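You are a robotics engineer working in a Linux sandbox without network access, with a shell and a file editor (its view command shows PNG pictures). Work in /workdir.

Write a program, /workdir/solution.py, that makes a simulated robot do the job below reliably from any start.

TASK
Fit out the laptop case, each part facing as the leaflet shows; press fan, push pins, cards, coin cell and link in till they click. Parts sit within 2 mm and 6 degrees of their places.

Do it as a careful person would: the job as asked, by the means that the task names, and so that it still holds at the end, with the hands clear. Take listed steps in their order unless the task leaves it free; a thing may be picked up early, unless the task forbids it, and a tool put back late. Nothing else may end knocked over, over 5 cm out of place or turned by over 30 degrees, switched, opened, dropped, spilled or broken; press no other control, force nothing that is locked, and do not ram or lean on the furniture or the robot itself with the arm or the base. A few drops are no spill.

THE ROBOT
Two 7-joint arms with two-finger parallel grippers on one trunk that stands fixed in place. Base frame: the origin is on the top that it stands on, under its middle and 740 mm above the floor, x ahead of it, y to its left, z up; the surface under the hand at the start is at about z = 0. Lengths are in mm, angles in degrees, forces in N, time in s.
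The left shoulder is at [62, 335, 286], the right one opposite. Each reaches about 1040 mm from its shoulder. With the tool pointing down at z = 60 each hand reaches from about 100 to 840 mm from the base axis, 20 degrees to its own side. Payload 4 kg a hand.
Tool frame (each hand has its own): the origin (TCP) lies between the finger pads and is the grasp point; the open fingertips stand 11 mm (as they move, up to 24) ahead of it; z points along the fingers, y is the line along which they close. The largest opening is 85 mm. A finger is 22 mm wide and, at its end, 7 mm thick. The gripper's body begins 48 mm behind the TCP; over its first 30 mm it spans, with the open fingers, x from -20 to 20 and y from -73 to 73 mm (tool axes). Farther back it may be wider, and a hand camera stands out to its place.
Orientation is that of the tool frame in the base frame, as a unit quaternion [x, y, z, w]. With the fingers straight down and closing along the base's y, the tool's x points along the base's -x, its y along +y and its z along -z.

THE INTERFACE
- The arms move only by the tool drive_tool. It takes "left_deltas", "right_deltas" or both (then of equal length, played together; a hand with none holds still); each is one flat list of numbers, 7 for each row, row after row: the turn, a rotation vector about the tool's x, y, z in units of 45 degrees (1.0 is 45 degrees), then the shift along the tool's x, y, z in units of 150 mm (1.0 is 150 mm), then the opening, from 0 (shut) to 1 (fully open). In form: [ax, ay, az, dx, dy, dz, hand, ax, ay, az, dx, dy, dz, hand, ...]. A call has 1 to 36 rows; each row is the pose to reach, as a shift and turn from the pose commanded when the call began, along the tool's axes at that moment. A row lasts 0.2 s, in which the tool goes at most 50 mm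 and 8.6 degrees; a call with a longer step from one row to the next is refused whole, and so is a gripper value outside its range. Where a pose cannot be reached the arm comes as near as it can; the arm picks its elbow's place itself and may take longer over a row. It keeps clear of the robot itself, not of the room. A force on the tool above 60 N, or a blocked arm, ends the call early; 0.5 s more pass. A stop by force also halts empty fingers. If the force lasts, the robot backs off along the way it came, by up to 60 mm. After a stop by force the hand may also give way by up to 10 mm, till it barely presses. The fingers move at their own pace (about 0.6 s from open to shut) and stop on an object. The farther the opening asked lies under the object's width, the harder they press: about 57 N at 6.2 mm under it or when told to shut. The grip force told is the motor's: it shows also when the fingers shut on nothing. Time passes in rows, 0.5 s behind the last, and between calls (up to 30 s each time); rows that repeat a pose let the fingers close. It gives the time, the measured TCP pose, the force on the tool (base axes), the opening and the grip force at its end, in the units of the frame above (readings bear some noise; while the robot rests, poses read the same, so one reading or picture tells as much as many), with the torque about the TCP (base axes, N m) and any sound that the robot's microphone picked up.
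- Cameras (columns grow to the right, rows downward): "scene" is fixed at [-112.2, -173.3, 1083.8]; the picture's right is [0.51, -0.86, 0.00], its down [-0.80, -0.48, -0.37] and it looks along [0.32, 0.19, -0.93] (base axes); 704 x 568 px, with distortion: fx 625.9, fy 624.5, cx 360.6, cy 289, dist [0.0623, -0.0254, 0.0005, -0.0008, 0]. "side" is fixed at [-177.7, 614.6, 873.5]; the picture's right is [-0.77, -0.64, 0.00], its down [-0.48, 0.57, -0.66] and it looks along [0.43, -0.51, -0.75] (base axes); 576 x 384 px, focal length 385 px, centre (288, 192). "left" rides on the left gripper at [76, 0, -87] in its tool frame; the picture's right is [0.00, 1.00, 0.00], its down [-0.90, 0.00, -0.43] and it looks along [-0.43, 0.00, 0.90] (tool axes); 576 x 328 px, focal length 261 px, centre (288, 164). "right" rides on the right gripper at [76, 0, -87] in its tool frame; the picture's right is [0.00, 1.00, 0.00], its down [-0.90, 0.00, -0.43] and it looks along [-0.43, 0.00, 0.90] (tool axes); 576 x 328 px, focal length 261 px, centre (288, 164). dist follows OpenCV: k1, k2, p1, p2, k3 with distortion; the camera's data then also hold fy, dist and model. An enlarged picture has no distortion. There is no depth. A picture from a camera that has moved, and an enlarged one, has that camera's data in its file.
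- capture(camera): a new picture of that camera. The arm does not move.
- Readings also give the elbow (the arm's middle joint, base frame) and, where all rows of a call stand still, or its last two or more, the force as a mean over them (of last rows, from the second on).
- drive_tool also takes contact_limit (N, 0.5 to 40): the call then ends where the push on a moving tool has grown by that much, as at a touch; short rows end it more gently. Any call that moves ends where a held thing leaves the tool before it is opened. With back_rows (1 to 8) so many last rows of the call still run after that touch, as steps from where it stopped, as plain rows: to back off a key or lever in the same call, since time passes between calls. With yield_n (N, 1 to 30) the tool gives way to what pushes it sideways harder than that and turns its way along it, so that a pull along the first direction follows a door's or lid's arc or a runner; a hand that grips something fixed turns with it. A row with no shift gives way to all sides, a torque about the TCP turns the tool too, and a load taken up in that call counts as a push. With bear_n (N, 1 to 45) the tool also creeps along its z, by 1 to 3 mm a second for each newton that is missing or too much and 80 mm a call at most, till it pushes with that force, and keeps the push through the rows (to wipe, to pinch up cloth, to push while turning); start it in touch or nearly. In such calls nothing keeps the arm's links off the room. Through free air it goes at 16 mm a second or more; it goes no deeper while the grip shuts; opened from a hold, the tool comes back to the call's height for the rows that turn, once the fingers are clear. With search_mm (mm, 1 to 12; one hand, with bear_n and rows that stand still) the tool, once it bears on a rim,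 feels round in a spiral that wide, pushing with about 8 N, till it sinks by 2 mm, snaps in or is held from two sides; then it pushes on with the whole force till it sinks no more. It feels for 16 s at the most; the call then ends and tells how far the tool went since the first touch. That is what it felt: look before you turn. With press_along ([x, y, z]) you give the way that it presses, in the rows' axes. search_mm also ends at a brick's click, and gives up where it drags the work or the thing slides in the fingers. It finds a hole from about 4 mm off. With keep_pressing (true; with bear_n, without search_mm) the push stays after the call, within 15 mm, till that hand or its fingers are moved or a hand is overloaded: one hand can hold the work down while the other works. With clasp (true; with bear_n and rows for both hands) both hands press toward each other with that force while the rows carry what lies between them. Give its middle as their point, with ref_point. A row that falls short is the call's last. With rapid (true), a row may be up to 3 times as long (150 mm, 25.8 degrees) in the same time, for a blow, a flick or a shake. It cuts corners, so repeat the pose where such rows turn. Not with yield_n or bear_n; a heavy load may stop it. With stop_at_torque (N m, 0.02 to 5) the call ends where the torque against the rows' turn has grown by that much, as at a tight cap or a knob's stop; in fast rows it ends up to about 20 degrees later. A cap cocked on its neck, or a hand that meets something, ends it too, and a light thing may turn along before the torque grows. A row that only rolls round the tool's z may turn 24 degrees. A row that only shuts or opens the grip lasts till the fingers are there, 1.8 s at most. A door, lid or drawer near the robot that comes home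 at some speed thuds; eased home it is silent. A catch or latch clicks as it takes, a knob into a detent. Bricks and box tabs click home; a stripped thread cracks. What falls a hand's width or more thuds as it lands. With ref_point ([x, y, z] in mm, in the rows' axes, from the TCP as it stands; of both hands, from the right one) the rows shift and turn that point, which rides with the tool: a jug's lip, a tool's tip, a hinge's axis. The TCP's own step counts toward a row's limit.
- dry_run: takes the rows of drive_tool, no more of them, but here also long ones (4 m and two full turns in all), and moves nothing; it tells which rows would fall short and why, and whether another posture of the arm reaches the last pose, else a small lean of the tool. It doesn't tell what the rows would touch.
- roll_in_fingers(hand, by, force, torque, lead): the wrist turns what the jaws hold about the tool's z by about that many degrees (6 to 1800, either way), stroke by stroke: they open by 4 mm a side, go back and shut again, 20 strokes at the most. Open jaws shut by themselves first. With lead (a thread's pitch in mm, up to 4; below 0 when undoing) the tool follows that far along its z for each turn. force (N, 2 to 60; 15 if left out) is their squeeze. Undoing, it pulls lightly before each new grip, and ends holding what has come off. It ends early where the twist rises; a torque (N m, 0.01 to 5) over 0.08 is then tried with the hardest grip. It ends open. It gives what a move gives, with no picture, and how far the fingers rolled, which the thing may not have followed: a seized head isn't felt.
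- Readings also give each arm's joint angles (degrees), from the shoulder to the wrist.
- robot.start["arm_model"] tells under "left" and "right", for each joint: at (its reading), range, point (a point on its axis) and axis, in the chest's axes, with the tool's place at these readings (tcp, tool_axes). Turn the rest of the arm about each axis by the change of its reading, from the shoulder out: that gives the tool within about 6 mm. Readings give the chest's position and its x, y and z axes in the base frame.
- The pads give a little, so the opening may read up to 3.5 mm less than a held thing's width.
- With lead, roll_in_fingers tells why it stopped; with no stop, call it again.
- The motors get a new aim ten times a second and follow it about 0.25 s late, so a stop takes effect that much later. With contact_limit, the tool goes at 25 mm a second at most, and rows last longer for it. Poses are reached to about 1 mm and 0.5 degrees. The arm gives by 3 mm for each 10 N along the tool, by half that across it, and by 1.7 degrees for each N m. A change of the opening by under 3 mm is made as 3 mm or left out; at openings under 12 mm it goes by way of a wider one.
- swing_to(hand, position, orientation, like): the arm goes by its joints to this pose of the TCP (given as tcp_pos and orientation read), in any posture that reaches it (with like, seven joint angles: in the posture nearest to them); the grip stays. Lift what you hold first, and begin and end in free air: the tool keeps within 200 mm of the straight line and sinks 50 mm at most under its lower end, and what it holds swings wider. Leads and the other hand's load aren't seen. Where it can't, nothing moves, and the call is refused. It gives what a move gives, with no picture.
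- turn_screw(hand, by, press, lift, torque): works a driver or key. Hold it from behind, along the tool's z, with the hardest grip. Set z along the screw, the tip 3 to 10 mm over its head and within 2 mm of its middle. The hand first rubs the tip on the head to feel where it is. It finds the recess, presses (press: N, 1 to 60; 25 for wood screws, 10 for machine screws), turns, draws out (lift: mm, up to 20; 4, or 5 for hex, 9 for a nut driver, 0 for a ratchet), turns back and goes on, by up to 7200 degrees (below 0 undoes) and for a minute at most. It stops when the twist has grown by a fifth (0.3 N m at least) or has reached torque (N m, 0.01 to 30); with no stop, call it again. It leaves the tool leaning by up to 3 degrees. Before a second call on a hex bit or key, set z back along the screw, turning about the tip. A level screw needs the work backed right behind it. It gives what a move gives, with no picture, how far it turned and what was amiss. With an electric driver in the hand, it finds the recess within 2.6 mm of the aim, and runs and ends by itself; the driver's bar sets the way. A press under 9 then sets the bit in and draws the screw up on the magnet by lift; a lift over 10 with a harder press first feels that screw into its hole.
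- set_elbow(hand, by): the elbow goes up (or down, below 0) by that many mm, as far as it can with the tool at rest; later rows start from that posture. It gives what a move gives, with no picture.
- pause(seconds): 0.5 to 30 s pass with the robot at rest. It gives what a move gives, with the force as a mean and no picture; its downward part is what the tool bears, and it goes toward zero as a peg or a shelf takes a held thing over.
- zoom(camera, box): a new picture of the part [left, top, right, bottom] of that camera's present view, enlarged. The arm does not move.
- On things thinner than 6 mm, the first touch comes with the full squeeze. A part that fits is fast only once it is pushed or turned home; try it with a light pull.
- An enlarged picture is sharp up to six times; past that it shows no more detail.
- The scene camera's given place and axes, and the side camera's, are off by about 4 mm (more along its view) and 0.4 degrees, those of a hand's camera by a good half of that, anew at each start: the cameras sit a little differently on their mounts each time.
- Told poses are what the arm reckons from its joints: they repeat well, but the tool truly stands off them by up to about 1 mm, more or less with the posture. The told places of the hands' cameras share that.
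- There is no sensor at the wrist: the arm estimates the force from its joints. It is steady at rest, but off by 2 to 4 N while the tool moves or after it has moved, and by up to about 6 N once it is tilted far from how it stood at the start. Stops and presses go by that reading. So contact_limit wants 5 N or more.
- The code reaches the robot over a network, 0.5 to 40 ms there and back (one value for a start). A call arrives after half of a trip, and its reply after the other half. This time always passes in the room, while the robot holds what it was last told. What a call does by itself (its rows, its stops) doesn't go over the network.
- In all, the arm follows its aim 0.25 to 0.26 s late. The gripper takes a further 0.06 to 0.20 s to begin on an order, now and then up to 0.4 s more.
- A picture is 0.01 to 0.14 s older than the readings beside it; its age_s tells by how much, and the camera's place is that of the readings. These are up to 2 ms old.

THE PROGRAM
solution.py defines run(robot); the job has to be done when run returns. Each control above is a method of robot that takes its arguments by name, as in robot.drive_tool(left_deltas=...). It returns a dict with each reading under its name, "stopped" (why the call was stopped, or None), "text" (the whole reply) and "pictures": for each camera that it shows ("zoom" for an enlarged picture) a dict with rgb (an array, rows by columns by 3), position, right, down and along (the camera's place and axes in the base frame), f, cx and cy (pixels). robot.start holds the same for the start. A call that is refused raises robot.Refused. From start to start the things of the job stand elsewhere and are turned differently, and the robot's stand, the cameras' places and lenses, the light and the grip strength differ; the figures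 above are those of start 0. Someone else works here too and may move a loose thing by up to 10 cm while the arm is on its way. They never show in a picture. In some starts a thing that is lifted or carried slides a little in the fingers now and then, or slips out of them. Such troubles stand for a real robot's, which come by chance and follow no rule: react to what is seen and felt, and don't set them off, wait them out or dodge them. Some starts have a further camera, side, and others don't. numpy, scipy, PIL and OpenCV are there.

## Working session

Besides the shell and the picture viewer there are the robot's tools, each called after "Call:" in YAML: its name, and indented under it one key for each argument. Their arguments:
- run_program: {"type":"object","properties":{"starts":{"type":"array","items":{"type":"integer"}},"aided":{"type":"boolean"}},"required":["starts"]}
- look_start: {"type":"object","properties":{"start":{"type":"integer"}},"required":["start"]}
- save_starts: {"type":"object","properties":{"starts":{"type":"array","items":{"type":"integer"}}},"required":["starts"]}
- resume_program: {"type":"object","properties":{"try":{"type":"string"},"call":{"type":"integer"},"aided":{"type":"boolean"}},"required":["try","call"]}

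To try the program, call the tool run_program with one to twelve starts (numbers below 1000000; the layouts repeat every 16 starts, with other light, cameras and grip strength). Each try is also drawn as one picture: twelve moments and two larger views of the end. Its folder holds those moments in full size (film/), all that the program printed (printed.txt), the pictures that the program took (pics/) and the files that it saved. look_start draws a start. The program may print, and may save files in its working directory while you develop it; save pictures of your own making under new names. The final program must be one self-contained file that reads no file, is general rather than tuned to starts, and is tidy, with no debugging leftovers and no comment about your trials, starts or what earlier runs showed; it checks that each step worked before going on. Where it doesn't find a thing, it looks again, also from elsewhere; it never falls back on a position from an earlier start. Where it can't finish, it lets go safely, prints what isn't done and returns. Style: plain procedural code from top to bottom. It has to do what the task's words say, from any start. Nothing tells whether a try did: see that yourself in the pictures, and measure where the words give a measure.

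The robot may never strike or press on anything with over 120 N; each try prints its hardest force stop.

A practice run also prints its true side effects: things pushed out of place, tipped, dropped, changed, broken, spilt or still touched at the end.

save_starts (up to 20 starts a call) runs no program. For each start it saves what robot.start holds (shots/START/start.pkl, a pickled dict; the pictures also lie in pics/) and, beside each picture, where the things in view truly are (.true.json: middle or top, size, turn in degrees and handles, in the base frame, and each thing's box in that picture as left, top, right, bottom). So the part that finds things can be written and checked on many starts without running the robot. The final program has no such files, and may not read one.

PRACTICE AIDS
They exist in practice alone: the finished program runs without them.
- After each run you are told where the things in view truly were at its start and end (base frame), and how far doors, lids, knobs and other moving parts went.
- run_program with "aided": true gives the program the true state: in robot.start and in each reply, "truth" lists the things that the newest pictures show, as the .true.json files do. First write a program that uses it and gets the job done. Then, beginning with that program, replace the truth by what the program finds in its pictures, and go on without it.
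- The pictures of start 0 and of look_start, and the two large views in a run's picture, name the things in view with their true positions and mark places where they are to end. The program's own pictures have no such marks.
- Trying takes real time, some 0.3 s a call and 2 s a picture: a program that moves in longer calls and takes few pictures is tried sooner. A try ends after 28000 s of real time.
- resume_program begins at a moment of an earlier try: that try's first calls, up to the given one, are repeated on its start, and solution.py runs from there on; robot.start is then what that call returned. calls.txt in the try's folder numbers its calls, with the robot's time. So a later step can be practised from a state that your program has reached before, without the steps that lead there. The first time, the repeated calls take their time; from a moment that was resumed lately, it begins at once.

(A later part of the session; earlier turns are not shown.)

```bash
cd /workdir; cat src/h_job.py src/i_run.py
```

```text
# ---------------------------------------------------------------- handling the parts

PROUD = 1.3
SQUEEZE = dict(port=4.2, pin=6.0)


def offsets(k, T):
    """How far a part at this pose in the case's frame is from its seat: sideways, upward and in its lean."""
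    name, points = STEPS[k][0], SHAPES[STEPS[k][0]]['points']
    moves = apply(T, points) - apply(home(k), points)
    sideways = norm(moves.mean(0)[:2]) if name in ('pin', 'coin') else norm(moves[:, :2], axis=1).max()
    return sideways, moves[:, 2].mean(), lean(T @ inv(home(k)))


def in_seat(k, T):
    """Whether a part at this pose in the case's frame needs no more than a push."""
    sideways, high, slant = offsets(k, T)
    return high < 4 and (sideways < 2.5 and slant < 18 if STEPS[k][0] == 'pin' else sideways < 1.8 and slant < 10)


def above(point):
    """A hand and a pose from which two close pictures of a point can be taken."""
    for tilt, yaw, hand in product(TILTS, range(0, 360, 45), SIDE):
        pose = shift(*point) @ pointing(yaw, tilt) @ shift(0, 0, -24)
        if workable(hand, pose, 50):
            return hand, pose
    return None


def choose(k):
    """Finds a part for this step and looks at it until there is a plan that has been seen from close by.
    What lies in the case is taken first. There is no plan for a part that lies in its seat already,
    unless pressing it has just failed."""
    name = STEPS[k][0]
    for _ in range(12):
        things = [thing for thing in S['things'] if thing['name'] == name and thing['score'] > 0.8 * all_known(name)]
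        things.sort(key=lambda thing: -thing['score'] - (thing['score'] > 0.4) * within_case(thing['T']))
        if not things:
            views = survey(40)
            for lost in (False, True):
                seek(name, views, lost)
            continue
        thing, plan = things[0], plan_for(k, things[0])
        if thing['looks'] and in_seat(k, inv(S['case']) @ thing['T']) and not (plan and S['missed'][-1:] == ['press']):
            return thing, None
        if plan:
            hand, pose = plan['hand'], thing['T'] @ plan['grip']
            if looked_from(thing, hand, pose) and reachable(hand, (aim(hand), pose), plan['width']):
                return thing, plan
            examine(thing, hand, pose, plan['width'])
        elif len(thing['looks']) < 2 and above(thing['T'][:3, 3]):
            examine(thing, *above(thing['T'][:3, 3]), 40)
        else:
            forget(thing)
            S['doubted'].append((name, thing['T'][:2, 3]))
    raise Failed(f'no {name} was found within reach')


def lower(hand, T):
    """Goes down to a pose unless something is touched first. Tells by how much it fell short."""
    before = force(hand)[2]
    for limit in (7, 8.5, 10):
        if not move(hand, T, step=2.5, contact_limit=limit) or force(hand)[2] - before > 3 or tool(hand)[2, 3] < T[2, 3] + 0.5:
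            break
    return tool(hand)[2, 3] - T[2, 3]


def pick(thing, plan):
    """Takes a part up and notes how it is held. Where the fingers have little room, they go down till they touch;
    a grip that has failed before is taken deeper."""
    name, hand, width, pose = thing['name'], plan['hand'], plan['width'], thing['T'] @ plan['grip']
    thing['looks'] = []
    S['missed'].append(plan['kind'])
    if move(hand, raised(pose, 13), width + plan['spread'], step=15):
        raise Failed('stopped above the part')
    deeper = min(plan['rise'], 0.9) + 1.5 * (S['missed'].count(plan['kind']) > 1)
    if lower(hand, raised(pose, -deeper)) - deeper > max(plan['spare'] - plan['rise'], 1.2):
        raise Failed('the fingers met something')
    set_fingers(hand, width - SQUEEZE.get(name, 2.5 if plan['true'] else 4.5))
    if not holding(hand) or abs(opening(hand) - width) > (2 if plan['true'] else 4):
        set_fingers(hand, width + plan['spread'])
        raise Failed('the grip did not take')
    G = plan['grip'].copy()
    G[:3, 3] += G[:3, :3] @ (gap(pose, tool(hand))[:3] * (1, 0, 1))
    forget(thing)
    S['load'] = dict(plan, name=name, grip=G, width=opening(hand), cost=0, source=thing['T'])
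    if move(hand, raised(aim(hand), 16), step=6) or not holding(hand):
        raise Failed('the part was not lifted')
    S['missed'].pop()


def in_hand(name, G, view):
    """The tool's pose in the held part's frame, as the picture shows it."""
    across = np.abs(G[:3, 1]) > 0.7
    spread = (*np.where(across, 0.3, (1.0, 1.0, 0.5)), *np.where(across, 2.5, (0.7, 0.7, 8 if name == 'coin' else 0.7)))
    view, best = dict(view, blockers=view['blockers'][:1]), (0.0, None)
    for n, (a, x) in enumerate(product((0, 9, -9), (0, 3, -3, 6, -6, 10, -10))):
        start = view['tool'] @ shift(x, 0, 20) @ ry(a) @ shift(0, 0, -20) @ inv(G)
        T, shares = fit(SHAPES[name], start, [view], spread, 1.5)
        best = max(best, (shares[0] - 0.1 * (n > 0), T), key=lambda result: result[0])
        if best[0] > 0.72:
            break
    if best[0] < 0.35:
        raise Failed('the part does not show in the hand')
    return inv(best[1]) @ view['tool']


def case_in(views):
    """Where the case stands as these pictures have it, sought ever wider. A clear answer also corrects its known place."""
    share, T = 0.0, S['case']
    for asides in ([(0, 0), *circle(0, 0, 1.25, 4)], circle(0, 0, 3, 8), circle(0, 0, 4.5, 12)):
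        fits = [fit(SHAPES['case'], S['case'] @ shift(*aside, 0), views, (2, 2, 0.8, 0.1, 0.1, 0.3), 1.8, S['case']) for aside in asides]
        share, T = max([(share, T)] + [(shares.mean(), U) for U, shares in fits], key=lambda result: result[0])
        if share > 0.68:
            S['case'] = shift(*(T - S['case'])[:2, 3] / 2, 0) @ S['case']
            break
    return T


def let_go(spread):
    hand, width = S['load']['hand'], S['load']['width']
    S['load'] = None
    set_fingers(hand, width + spread)
    move(hand, raised(aim(hand), 14), step=5)


def hovering(T):
    """The pose over a seat from which the held part is lined up; a pin stays higher, so that its hole shows."""
    return raised(T, 16 if S['load']['name'] == 'pin' else 11)


def line_up(k, seat):
    """Brings the held part over its seat by the picture. Gives the tool's pose at the seat."""
    name, hand = S['load']['name'], S['load']['hand']
    shape = SHAPES[name]
    for _ in range(4):
        if not holding(hand):
            raise Failed('the part slipped out')
        view = look(hand, np.r_[apply(tool(hand) @ inv(S['load']['grip']), shape['points']), apply(S['case'] @ seat, shape['points'])], 28)
        G = S['load']['grip'] = in_hand(name, S['load']['grip'], view)
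        view['blockers'].append((shape, view['tool'] @ inv(G)))
        case = case_in([view])
        if name == 'pin':
            case = shift(*to_hole(apply(case, STEPS[k][1]), view)) @ case
        goal = case @ seat @ G
        d = gap(tool(hand), hovering(goal))
        if not reachable(hand, (aim(hand), goal), S['load']['width']):
            raise Failed('the part cannot be lined up')
        if move(hand, hovering(goal), step=8):
            raise Failed('stopped above the seat')
        if norm(d[:3]) < 3 and norm(d[3:]) < 1.5:
            break
    return goal


def ease_in(hand, T):
    """Goes down in small steps and feels at rest after each, since the arm feels little while a level tool moves.
    Tells by how much it fell short."""
    move(hand, raised(T, 6), step=3)
    before = force(hand)[2]
    for height in (4.4, 3.2, 2.1, 1, 0):
        if move(hand, raised(T, height)) or force(hand)[2] - before > 5:
            break
    return tool(hand)[2, 3] - T[2, 3]


def set_in(k, seat):
    """Carries the held part to its seat, lines it up and lets it in. Where a pin misses its hole, it is tried all round."""
    load, pressed, is_pin = S['load'], STEPS[k][2], STEPS[k][0] == 'pin'
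    hand = load['hand']
    travel(hand, hovering(S['case'] @ seat @ load['grip']), load_of(load['name'], load['grip']))
    for attempt, aside in enumerate([(0, 0), *circle(0, 0, 1.2, 6)] if is_pin else [(0, 0)] * 3):
        goal = shift(*aside, 0) @ line_up(k, seat)
        rise = max(headroom(seat @ load['grip'], load['width'] - 1, 0, in_case()), PROUD * pressed)
        if rise > 6:
            raise Failed('the part has slid too far in the fingers')
        if is_pin:
            deep_enough = ease_in(hand, raised(goal, PROUD + 0.2)) < 2.7
        else:
            deep_enough = lower(hand, raised(goal, rise + 0.2)) < 1.8 + 0.5 * attempt
        if deep_enough:
            return let_go(LET_GO)
        move(hand, hovering(goal), step=8)
    raise Failed('the part did not go into its seat')


def lay_down(rest):
    """Lays the held part on the mat."""
    name, hand, G, width = (S['load'][key] for key in ('name', 'hand', 'grip', 'width'))
    T = put_pose(name, rest, G, width)
    travel(hand, raised(T, 22), load_of(name, G))
    if not holding(hand):
        raise Failed('the part slipped out')
    lower(hand, T)
    let_go(OPEN_BY + 2)
    note(name, rest, 1)


def press_pose(k, T):
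    """A hand, and its pose in the case's frame, to press a part that lies at T in that frame: with the shut
    fingertips on its top, or for a pin with its head between them, so that they close the way it leans."""
    name, place, _ = STEPS[k]
    top, found = apply(home(k), SHAPES[name]['points'])[:, 2].max(), []
    width, depth, first = (11, 3.8, heading(T[:, 0]) + 90) if name == 'pin' else (0, 0, 0)
    for hand, turned, tilt in product(SIDE, range(0, 360, 30 if name == 'pin' else 45), (0,) if name == 'pin' else (0, 12, -12, 24, -24)):
        local = corner_at((place[0] - 11 * (tilt == 0), place[1], top - depth), 0, tilt, width)
        local = shift(*place) @ rz(first + turned) @ shift(*-np.array(place)) @ local
        pose = S['case'] @ local
        if workable(hand, pose, width) and headroom(local, width, OPEN_BY * (name == 'pin'), in_case()) < 0.5:
            askew = 4 * np.sin(np.radians(turned * (1 if name == 'pin' else 2))) ** 2
            found.append((stretch(hand, pose) + S['idle'][hand] + norm(gap(tool(hand), pose)[3:]) / 300 + askew + abs(tilt), hand, local))
    if not found:
        raise Failed('no hand reaches the part to press it')
    return min(found, key=lambda way: way[0])[1:]


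def check(k, hand, pose):
    """Looks at a seat. Gives the case's pose, and the part's pose in its frame or None if the part is not there."""
    name, seat = STEPS[k][0], S['case'] @ home(k)
    shape = SHAPES[name]
    views = two_views(hand, pose, apply(seat, shape['points']), 30)
    for view in views:
        view['blockers'].append((shape, seat))
    case = case_in(views)
    fits = [fit(shape, shift(*start) @ case @ home(k), views, looseness(name, (2, 2, 2), 5), 1.5)
            for start in [(0, 0, 0.6), (0, 0, 3), *level(circle(0, 0, 1.2, 4), 1.8)]]
    T, shares = max(fits, key=lambda result: result[1].sum())
    score, T = contest(name, likeness(name, T, views, shares), T, views)
    return case, inv(case) @ T if score > 0.45 else None


def push(hand, most):
    """Pushes down, harder step by step and easing off what pushes sideways, until there is a click."""
    start, eased = tool(hand)[:3, 3], aim(hand)
    for _ in range(14):
        load, slide = force(hand) - S['unloaded'], tool(hand)[:3, 3] - start
        if S['clicked'] or norm(load) > most - 2 or norm(slide[:2]) > 2.5 or slide[2] < -5:
            break
        step = np.r_[0.1 * load[:2] - 0.5 * slide[:2], -0.3 * np.clip(most - norm(load), 4, 8)]
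        if drive(hand, [shift(*step * part) @ aim(hand) for part in (0.5, 1, 1, 1)]):
            return
    move(hand, eased, step=4)


def press(name, hand, T, most):
    """Presses a part home. A pin is held by its head meanwhile, which sets it upright."""
    width = (11 + OPEN_BY) * (name == 'pin')
    move(hand, raised(T, 12), width)
    set_fingers(hand, width)
    S['unloaded'] = force(hand)
    lower(hand, raised(T, PROUD * (name == 'pin')))
    if name == 'pin':
        set_fingers(hand, 5)
    if name != 'pin' or holding(hand):
        push(hand, most)
    if name == 'pin':
        set_fingers(hand, width)
    move(hand, raised(T, 14), step=5)


def settle(k, T):
    """Makes sure that a part let in about at T is home, pressing it if it is to click. If it is not, it counts as loose
    again. One that sits flush but gives no click is taken out and set in anew once."""
    name, _, pressed = STEPS[k]
    hand, local = press_pose(k, T)
    for attempt in range(4):
        case, T = check(k, hand, S['case'] @ local)
        if T is None or not in_seat(k, T):
            break
        sideways, high, slant = offsets(k, T)
        if sideways < 1.5 and high < 1.5 and slant < 4 and (not pressed or (attempt == 3 and 'press' in S['missed'])):
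            return
        if attempt == 3:
            S['missed'].append('press')
        elif not (pressed and S['clicked']):
            press(name, hand, case @ local, 54 if pressed else 8)
        if pressed and S['clicked']:
            return
    if not (pressed and S['clicked']):
        note(name, S['case'] @ (home(k) if T is None else T), 1)
        raise Failed('the part is not home')


def put_away(k):
    """Lifts the hands, and lays on the mat what is still held."""
    for hand in SIDE:
        if tool(hand)[2, 3] < 52:
            move(hand, raised(aim(hand), 16), step=8)
    if S['load'] and holding(S['load']['hand']):
        plan = staging_plan(k, [S['load']], tool(S['load']['hand'])[:3, 3])
        if plan is None:
            raise Failed('there is nowhere to lay the part down')
        lay_down(plan['rest'])


def recover(k):
    """Clears up after a try that went wrong: frees the hands and looks for a part that was lost."""
    put_away(k)
    load, S['load'] = S['load'], None
    if load:
        point = (tool(load['hand']) @ inv(load['grip']))[:3, 3]
        if norm(point[:2] - load['source'][:2, 3]) < 15:
            note(load['name'], load['source'], 2)
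        else:
            search(load['name'], point)


def fit_part(k):
    """Does one of the leaflet's steps, by way of the mat if no one grip serves from where the part lies."""
    for _ in range(4):
        thing, plan = choose(k)
        if plan is None:
            forget(thing)
            return settle(k, inv(S['case']) @ thing['T'])
        pick(thing, plan)
        if 'seat' in plan:
            set_in(k, plan['seat'])
            return settle(k, plan['seat'])
        lay_down(plan['rest'])
    raise Failed('no grip serves')


# ---------------------------------------------------------------- the job

def tried(action, times):
    """Does something, over again if it fails. Tells whether it worked."""
    for _ in range(times):
        try:
            action()
            return True
        except Failed as failure:
            print('trying again:', failure)
    return False


def do_step(k, seated=False):
    """Fits one part, mending what goes wrong on the way; a part that is in already is first looked at."""
    def attempt():
        nonlocal seated
        if seated:
            seated = False
            return settle(k, home(k))
        recover(k)
        fit_part(k)

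    def picture_case():
        S['before'] = overview(*vantage(S['case'][:3, 3], 370, thrift=1000))

    S['placed'].pop(k, None)
    S.update(clicked=k in S['latched'], barred=[], missed=[], doubted=[])
    if not (tried(picture_case, 3) and tried(attempt, 10)):
        return False
    S['placed'][k] = home(k)
    if S['clicked']:
        S['latched'].add(k)
    return True


def astray():
    """The steps whose parts do not show in their seats in pictures of the whole case. The battery hides the touchpad."""
    doubtful = [k for k, step in enumerate(STEPS) if step[0] != 'touchpad']
    for x in (-80, 80):
        view = overview(*vantage(apply(S['case'], (x, 0, 15)), 290))
        case = case_in([view])
        for k in list(doubtful):
            name = STEPS[k][0]
            T, shares = fit(SHAPES[name], case @ home(k), [view], looseness(name, (2, 2, 0.3), 0.5), 1.5)
            score, T = contest(name, likeness(name, T, [view], shares), T, [view])
            if score > 0.48 and offsets(k, inv(case) @ T)[0] < 1.8:
                doubtful.remove(k)
    return doubtful


def fit_out():
    """Goes through the leaflet and then looks the whole work over. Gives the steps that are not done."""
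    if not tried(set_up, 3):
        return list(range(len(STEPS)))
    for k in range(len(STEPS)):
        if not do_step(k):
            tried(lambda: put_away(k), 3)
            return list(range(k, len(STEPS)))
    doubtful = []
    tried(lambda: doubtful.extend(astray()), 3)
    return [k for k in doubtful if not do_step(k, seated=True)]


def run(robot):
    wake(robot)
    undone = fit_out()
    for hand in SIDE:
        tried(lambda: S['idle'][hand] or park(hand), 2)
    silent = [k for k, (_, _, pressed) in enumerate(STEPS) if pressed and k not in S['latched'] and k not in undone]
    for k in undone:
        print(f'not done: part {k + 1}, the {STEPS[k][0]}')
    for k in silent:
        print(f'not sure: part {k + 1}, the {STEPS[k][0]}, shows in its place, but no click was heard')
    if not undone and not silent:
        print('all parts are in')
```

```bash
cd /workdir; cat src/*.py > solution.py; python3 -c "import solution" && echo ok; python3 - <<'E'
import ast,re,collections
src=open('solution.py').read()
t=ast.parse(src)
names=[]
for n in t.body:
    if isinstance(n,(ast.FunctionDef,ast.ClassDef)): names.append(n.name)
    elif isinstance(n,ast.Assign):
        for tg in n.targets:
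            for x in ast.walk(tg):
                if isinstance(x,ast.Name): names.append(x.id)
    elif isinstance(n,(ast.Import,ast.ImportFrom)):
        names+= [a.asname or a.name for a in n.names]
c=collections.Counter(x.id for x in ast.walk(t) if isinstance(x,ast.Name) and isinstance(x.ctx,ast.Load))
print('unused',[n for n in names if not c[n]])
print('dups',[n for n,k in collections.Counter(names).items() if k>1])
for f in ast.walk(t):
    if isinstance(f,ast.FunctionDef):
        st={x.id for x in ast.walk(f) if isinstance(x,ast.Name) and isinstance(x.ctx,ast.Store)}|{a.arg for a in f.args.args}
        ld={x.id for x in ast.walk(f) if isinstance(x,ast.Name) and isinstance(x.ctx,ast.Load)}
        u=[s for s in st-ld if s!='_']
        if u: print(f.name,u)
print(max(len(l) for l in src.split('\n')), sum(len(l)>140 for l in src.split('\n')))
print([l for l in src.split('\n') if 'print(' in l or 'open(' in l])
E
cp solution.py dev/final_2.py; df -h /workdir | tail -1
```

```text
ok
unused ['run']
dups []
143 5
["            print('trying again:', failure)", "        print(f'not done: part {k + 1}, the {STEPS[k][0]}')", "        print(f'not sure: part {k + 1}, the {STEPS[k][0]}, shows in its place, but no click was heard')", "        print('all parts are in')"]
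/dev/vda        252G   14G   68G  17% /
```

Call:
run_program:
  starts: [200,201,202,203,204]

```text
start 200: the program ran to its end; ended at 1284 s after 742 calls; force stops 0; side effects: none; picture: runs/039_start200/film.png
truly, at the start (base frame, mm): blue touchpad board middle [411.0, -555.0, 15.0], turned -111.0 degrees; long battery pack middle [430.0, 159.0, 16.0], turned -98.0 degrees; laptop speaker middle [250.0, 279.0, 18.0], turned -98.0 degrees; lid hinge middle [255.0, 127.0, 18.0], turned -98.0 degrees; laptop speaker middle [241.0, 224.0, 18.0], turned -98.0 degrees; lid hinge middle [201.0, 135.0, 18.0], turned -98.0 degrees; copper heat sink middle [357.0, 247.0, 16.0], turned -89.0 degrees; green port board middle [342.0, -671.0, 17.0], turned -111.0 degrees; cooling fan middle [332.0, 97.0, 18.0], turned -98.0 degrees; push pin middle [576.0, -640.0, 6.0], turned -122.0 degrees; push pin middle [174.0, -648.0, 12.0], turned 98.0 degrees; green memory module middle [350.0, -522.0, 15.0], turned -111.0 degrees; green memory module middle [290.0, -499.0, 15.0], turned 69.0 degrees; red storage card middle [230.0, -483.0, 15.0], turned -111.0 degrees; coin cell middle [247.0, -650.0, 15.0], turned -111.0 degrees; radio card middle [270.0, -592.0, 15.0], turned -111.0 degrees
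truly, at the end (base frame, mm): blue touchpad board middle [219.0, -200.0, 13.0], turned -90.0 degrees; long battery pack middle [219.0, -206.0, 19.0], turned -90.0 degrees; laptop speaker middle [220.0, -66.0, 16.0], turned -90.0 degrees; lid hinge middle [377.0, -78.0, 16.0], turned -90.0 degrees; laptop speaker middle [219.0, -334.0, 16.0], turned -90.0 degrees; lid hinge middle [377.0, -322.0, 16.0], turned -91.0 degrees; copper heat sink middle [345.0, -104.0, 17.0], turned -90.0 degrees; green port board middle [313.0, -325.0, 17.0], turned -90.0 degrees; cooling fan middle [303.0, -76.0, 16.0], turned -90.0 degrees; push pin middle [368.0, -142.0, 21.0], turned 89.0 degrees; push pin middle [322.0, -142.0, 21.0], turned -111.0 degrees; green memory module middle [359.0, -218.0, 17.0], turned -90.0 degrees; green memory module middle [313.0, -218.0, 17.0], turned -90.0 degrees; red storage card middle [273.0, -208.0, 17.0], turned -90.0 degrees; coin cell middle [279.0, -138.0, 17.0], turned -90.0 degrees; radio card middle [324.0, -318.0, 19.0], turned -90.0 degrees
all parts are in

start 201: the program ran to its end; ended at 1391 s after 780 calls; force stops 0; side effects: none; picture: runs/039_start201/film.png
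truly, at the start (base frame, mm): blue touchpad board middle [368.0, -44.0, 15.0], turned -79.0 degrees; long battery pack middle [422.0, 588.0, 16.0], turned -78.0 degrees; laptop speaker middle [212.0, 639.0, 18.0], turned -78.0 degrees; lid hinge middle [269.0, 498.0, 18.0], turned -78.0 degrees; laptop speaker middle [223.0, 584.0, 18.0], turned -78.0 degrees; lid hinge middle [216.0, 487.0, 18.0], turned -78.0 degrees; copper heat sink middle [327.0, 614.0, 16.0], turned -78.0 degrees; green port board middle [370.0, -180.0, 17.0], turned -79.0 degrees; cooling fan middle [351.0, 496.0, 18.0], turned -78.0 degrees; push pin middle [494.0, -264.0, 6.0], turned 19.0 degrees; push pin middle [207.0, -344.0, 6.0], turned -146.0 degrees; green memory module middle [299.0, -49.0, 15.0], turned -79.0 degrees; green memory module middle [236.0, -61.0, 15.0], turned 101.0 degrees; red storage card middle [176.0, -78.0, 15.0], turned -79.0 degrees; coin cell middle [278.0, -212.0, 15.0], turned -79.0 degrees; radio card middle [267.0, -151.0, 15.0], turned -79.0 degrees
truly, at the end (base frame, mm): long battery pack middle [219.0, 194.0, 19.0], turned -90.0 degrees; laptop speaker middle [219.0, 334.0, 16.0], turned -90.0 degrees; lid hinge middle [377.0, 78.0, 16.0], turned -90.0 degrees; laptop speaker middle [220.0, 66.0, 16.0], turned -90.0 degrees; lid hinge middle [377.0, 322.0, 16.0], turned -90.0 degrees; copper heat sink middle [345.0, 296.0, 17.0], turned -90.0 degrees; green port board middle [314.0, 75.0, 17.0], turned -90.0 degrees; cooling fan middle [303.0, 324.0, 16.0], turned -90.0 degrees; push pin middle [368.0, 258.0, 21.0], turned -154.0 degrees; push pin middle [322.0, 258.0, 21.0], turned -60.0 degrees; green memory module middle [313.0, 182.0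, 17.0], turned -90.0 degrees; green memory module middle [359.0, 182.0, 17.0], turned -90.0 degrees; red storage card middle [273.0, 192.0, 17.0], turned -90.0 degrees; coin cell middle [279.0, 262.0, 17.0], turned 0.0 degrees; radio card middle [325.0, 82.0, 19.0], turned -90.0 degrees; orange link connector middle [293.0, 104.0, 20.0], turned -90.0 degrees
trying again: the part cannot be lined up
all parts are in

start 202: the program ran to its end; ended at 1579 s after 862 calls; force stops 0; side effects: none; picture: runs/039_start202/film.png
truly, at the start (base frame, mm): blue touchpad board middle [432.0, -144.0, 15.0], turned -104.0 degrees; long battery pack middle [352.0, 562.0, 16.0], turned -99.0 degrees; laptop speaker middle [173.0, 683.0, 18.0], turned -99.0 degrees; lid hinge middle [177.0, 530.0, 18.0], turned -99.0 degrees; laptop speaker middle [164.0, 628.0, 18.0], turned -99.0 degrees; lid hinge middle [123.0, 539.0, 18.0], turned -99.0 degrees; copper heat sink middle [507.0, 533.0, 6.0], turned 81.0 degrees; green port board middle [377.0, -268.0, 17.0], turned -104.0 degrees; cooling fan middle [254.0, 500.0, 18.0], turned -99.0 degrees; green memory module middle [368.0, -119.0, 15.0], turned -104.0 degrees; green memory module middle [306.0, -103.0, 15.0], turned 76.0 degrees; red storage card middle [244.0, -93.0, 15.0], turned -104.0 degrees; coin cell middle [280.0, -257.0, 15.0], turned -104.0 degrees; radio card middle [296.0, -197.0, 15.0], turned -104.0 degrees; orange link connector middle [230.0, -212.0, 16.0], turned -104.0 degrees; leaflet middle [531.0, 234.0, 133.0], turned -88.0 degrees
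truly, at the end (base frame, mm): blue touchpad board middle [169.0, 200.0, 13.0], turned -90.0 degrees; long battery pack middle [168.0, 194.0, 18.0], turned -90.0 degrees; laptop speaker middle [169.0, 66.0, 16.0], turned -90.0 degrees; lid hinge middle [326.0, 322.0, 16.0], turned -90.0 degrees; laptop speaker middle [169.0, 334.0, 16.0], turned -90.0 degrees; lid hinge middle [326.0, 78.0, 16.0], turned -90.0 degrees; copper heat sink middle [294.0, 296.0, 17.0], turned -90.0 degrees; green port board middle [263.0, 75.0, 17.0], turned -90.0 degrees; cooling fan middle [253.0, 324.0, 16.0], turned -90.0 degrees; green memory module middle [309.0, 182.0, 17.0], turned -90.0 degrees; green memory module middle [263.0, 182.0, 17.0], turned -90.0 degrees; red storage card middle [223.0, 192.0, 17.0], turned -90.0 degrees; coin cell middle [229.0, 262.0, 17.0], turned -90.0 degrees; radio card middle [274.0, 82.0, 19.0], turned -90.0 degrees; orange link connector middle [243.0, 104.0, 20.0], turned -90.0 degrees
trying again: the part cannot be lined up
trying again: the part cannot be lined up
all parts are in

start 203: the program ran to its end; ended at 1540 s after 687 calls; force stops 0; side effects: none; picture: runs/039_start203/film.png
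truly, at the start (base frame, mm): blue touchpad board middle [464.0, -242.0, 15.0], turned -90.0 degrees; long battery pack middle [397.0, 442.0, 16.0], turned -81.0 degrees; laptop speaker middle [189.0, 501.0, 18.0], turned -81.0 degrees; lid hinge middle [240.0, 358.0, 18.0], turned -81.0 degrees; laptop speaker middle [198.0, 446.0, 18.0], turned -81.0 degrees; lid hinge middle [187.0, 349.0, 18.0], turned -81.0 degrees; copper heat sink middle [303.0, 472.0, 16.0], turned -81.0 degrees; green port board middle [442.0, -376.0, 17.0], turned -90.0 degrees; cooling fan middle [323.0, 353.0, 18.0], turned -81.0 degrees; push pin middle [43.0, -212.0, 6.0], turned -59.0 degrees; push pin middle [296.0, -302.0, 12.0], turned 6.0 degrees; green memory module middle [395.0, -235.0, 15.0], turned -90.0 degrees; green memory module middle [331.0, -235.0, 15.0], turned 90.0 degrees; red storage card middle [269.0, -241.0, 15.0], turned -90.0 degrees; coin cell middle [346.0, -391.0, 15.0], turned -90.0 degrees; radio card middle [346.0, -329.0, 15.0], turned -90.0 degrees
truly, at the end (base frame, mm): blue touchpad board middle [305.0, -211.0, 14.0], turned -82.0 degrees; long battery pack middle [397.0, 442.0, 16.0], turned -81.0 degrees; laptop speaker middle [169.0, -84.0, 16.0], turned -90.0 degrees; lid hinge middle [327.0, 171.0, 16.0], turned -91.0 degrees; laptop speaker middle [170.0, 183.0, 16.0], turned -90.0 degrees; lid hinge middle [327.0, -72.0, 16.0], turned -90.0 degrees; copper heat sink middle [303.0, 472.0, 16.0], turned -81.0 degrees; green port board middle [264.0, -76.0, 17.0], turned -90.0 degrees; cooling fan middle [323.0, 353.0, 18.0], turned -81.0 degrees; push pin middle [43.0, -212.0, 6.0], turned -59.0 degrees; green memory module middle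 [395.0, -235.0, 15.0], turned -90.0 degrees; green memory module middle [324.0, -230.0, 15.0], turned 90.0 degrees; red storage card middle [272.0, -238.0, 15.0], turned -91.0 degrees; coin cell middle [346.0, -391.0, 15.0], turned -90.0 degrees; radio card middle [346.0, -329.0, 15.0], turned -90.0 degrees; orange link connector middle [286.0, -359.0, 16.0], turned -90.0 degrees
trying again: there is no second view
trying again: stopped on the way
trying again: the fingers met something
trying again: the fingers met something
trying again: the fingers met something
trying again: the fingers met something
trying again: the fingers met something
trying again: the fingers met something
trying again: the part was not lifted
trying again: no touchpad was found within reach
trying again: there is no second view
not done: part 6, the touchpad
not done: part 7, the fan
not done: part 8, the sink
not done: part 9, the pin
not done: part 10, the pin
not done: part 11, the memory
not done: part 12, the memory
not done: part 13, the coin
not done: part 14, the storage
not done: part 15, the link
not done: part 16, the radio
not done: part 17, the battery

start 204: the program ran to its end; ended at 1321 s after 782 calls; force stops 0; side effects: none; picture: runs/039_start204/film.png
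truly, at the start (base frame, mm): blue touchpad board middle [401.0, -183.0, 15.0], turned -86.0 degrees; long battery pack middle [433.0, 430.0, 16.0], turned -90.0 degrees; laptop speaker middle [237.0, 522.0, 18.0], turned -90.0 degrees; lid hinge middle [265.0, 372.0, 18.0], turned -90.0 degrees; laptop speaker middle [237.0, 466.0, 18.0], turned -90.0 degrees; lid hinge middle [211.0, 372.0, 18.0], turned -90.0 degrees; copper heat sink middle [143.0, 599.0, 6.0], turned -17.0 degrees; green port board middle [388.0, -319.0, 17.0], turned -86.0 degrees; cooling fan middle [345.0, 354.0, 18.0], turned -90.0 degrees; push pin middle [439.0, -13.0, 6.0], turned -32.0 degrees; push pin middle [139.0, -32.0, 6.0], turned -9.0 degrees; green memory module middle [332.0, -180.0, 15.0], turned -86.0 degrees; green memory module middle [268.0, -185.0, 15.0], turned 94.0 degrees; red storage card middle [206.0, -195.0, 15.0], turned -86.0 degrees; coin cell middle [293.0, -340.0, 15.0], turned -86.0 degrees; radio card middle [289.0, -278.0, 15.0], turned -86.0 degrees
truly, at the end (base frame, mm): blue touchpad board middle [219.0, 99.0, 13.0], turned -90.0 degrees; long battery pack middle [220.0, 93.0, 18.0], turned -90.0 degrees; laptop speaker middle [220.0, -34.0, 16.0], turned -90.0 degrees; lid hinge middle [377.0, -23.0, 16.0], turned -90.0 degrees; laptop speaker middle [220.0, 234.0, 16.0], turned -90.0 degrees; lid hinge middle [378.0, 221.0, 16.0], turned -90.0 degrees; copper heat sink middle [346.0, 196.0, 17.0], turned -90.0 degrees; green port board middle [314.0, -26.0, 17.0], turned -89.0 degrees; cooling fan middle [304.0, 223.0, 16.0], turned -90.0 degrees; push pin middle [369.0, 157.0, 21.0], turned -167.0 degrees; push pin middle [323.0, 157.0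, 21.0], turned -137.0 degrees; green memory module middle [360.0, 81.0, 17.0], turned -90.0 degrees; green memory module middle [314.0, 81.0, 17.0], turned -90.0 degrees; red storage card middle [274.0, 91.0, 17.0], turned -90.0 degrees; coin cell middle [280.0, 161.0, 17.0], turned -91.0 degrees; radio card middle [324.0, -19.0, 19.0], turned -89.0 degrees
trying again: there is no second view
trying again: the part is not home
all parts are in
```

View /workdir/runs/039_start203/film.png

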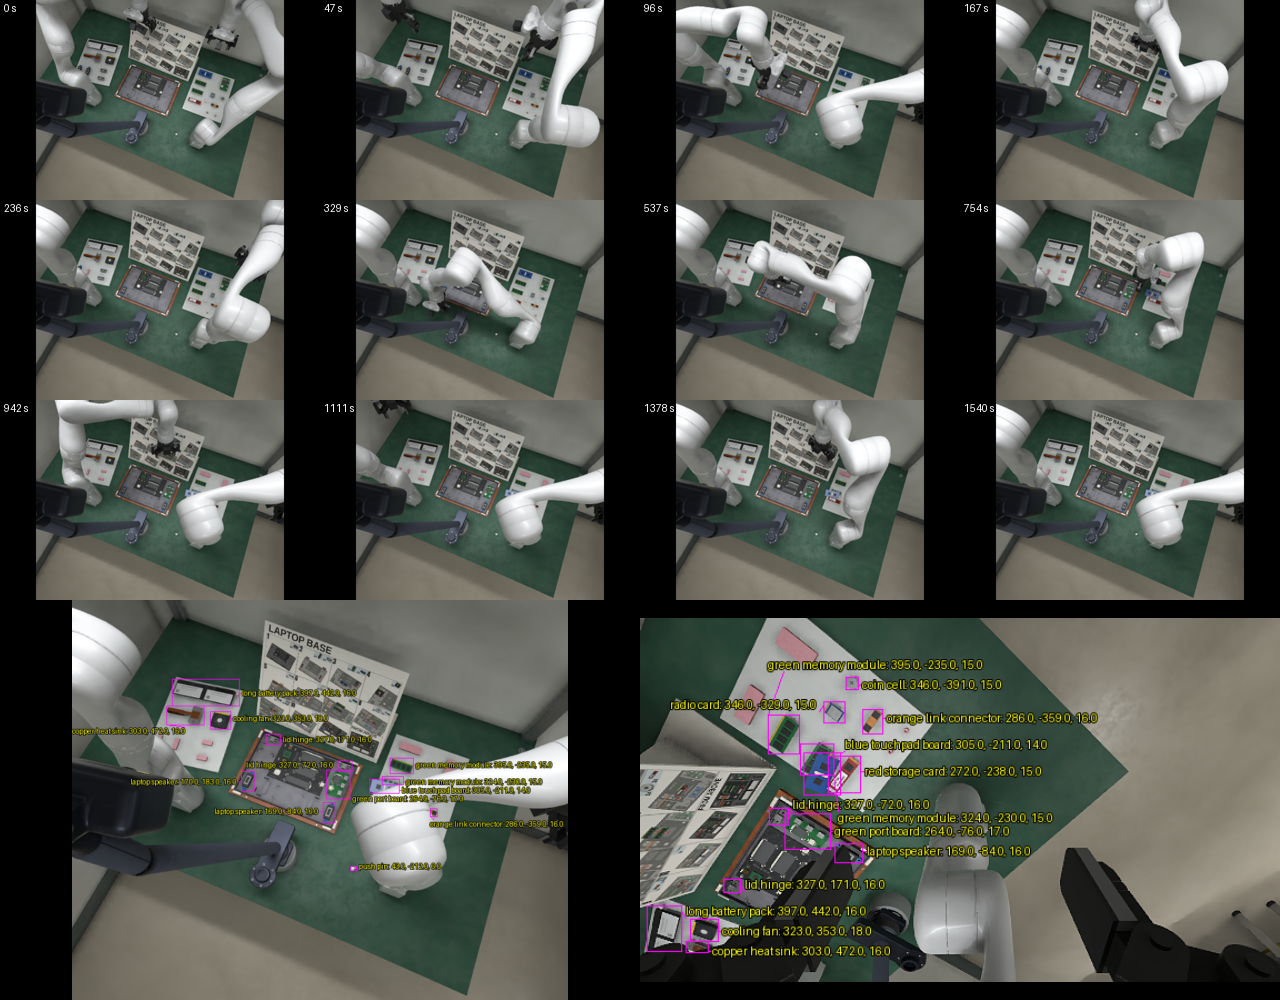

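```bash
cd /workdir; ls runs/039_start203 runs/039_start203/film; ls runs/039_start203/pics | wc -l; wc runs/039_start203/calls.txt; sed -n 1,5p runs/039_start203/calls.txt | cut -c1-300; cat dev/mk.sh; cat dev/sh.py; ls dev
```

```text
runs/039_start203:
calls.txt
film
film.png
pics
printed.txt
solution.py

runs/039_start203/film:
00_0s.png
01_47s.png
02_96s.png
03_167s.png
04_236s.png
05_329s.png
06_537s.png
07_754s.png
08_942s.png
09_1111s.png
10_1378s.png
11_1540s.png
308
  687  2748 14324 runs/039_start203/calls.txt
1 1.6 s drive_tool
2 3.1 s drive_tool
3 7.5 s swing_to
4 11.9 s swing_to
5 16.3 s swing_to
# usage: mk.sh "python settings" [extra]
cd /workdir; (cat src/*.py dev/tail.py dev/r1.py ${2:+dev/$2.py}; echo "ONLY=range(17); TRIES=6; DROPS=[]; SEED=0; RESUME=None; BUDGET=2200"; echo "$1") > solution.py; python3 -c "import solution"
import sys,glob,cv2; sys.path.insert(0,'/workdir/dev')
from util import sheet
ims=[cv2.imread(glob.glob(f'/workdir/runs/{sys.argv[1]}*/o{int(n):03d}_*.png')[0]) for n in sys.argv[2].split(',')]
cv2.imwrite('/tmp/a.png',sheet(ims,int(sys.argv[3]) if len(sys.argv)>3 else 2))
ba.py
ba2.py
base.py
c1.py
cal.py
case_ba.pkl
cases.py
drops.pkl
e1.py
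e2.py
e3.py
e4.py
e5.py
e6.py
e7.py
e8.py
e9.py
ed.py
edges.py
final_1.py
final_2.py
kin.py
lib.py
mk.py
mk.sh
models.py
p1.py
p2.py
p3.py
p4.py
parts.py
parts0.py
parts_006_start1.pkl
parts_006_start5.pkl
pl.sh
pv.py
q.sh
r1.py
r2.py
r3.py
rp.py
see.py
sh.py
shapes.py
t1.py
t2.py
t3.py
tail.py
util.py
v1.py
v10.py
v11.py
v12.py
v13.py
v14.py
v15.py
v16.py
v17.py
v18.py
v19.py
v2.py
v20.py
v21.py
v22.py
v23.py
v24.py
v25.py
v26.py
v27.py
v28.py
v29.py
v3.py
v4.py
v5.py
v6.py
v7.py
v8.py
v9.py
x1.py
zs.py
```

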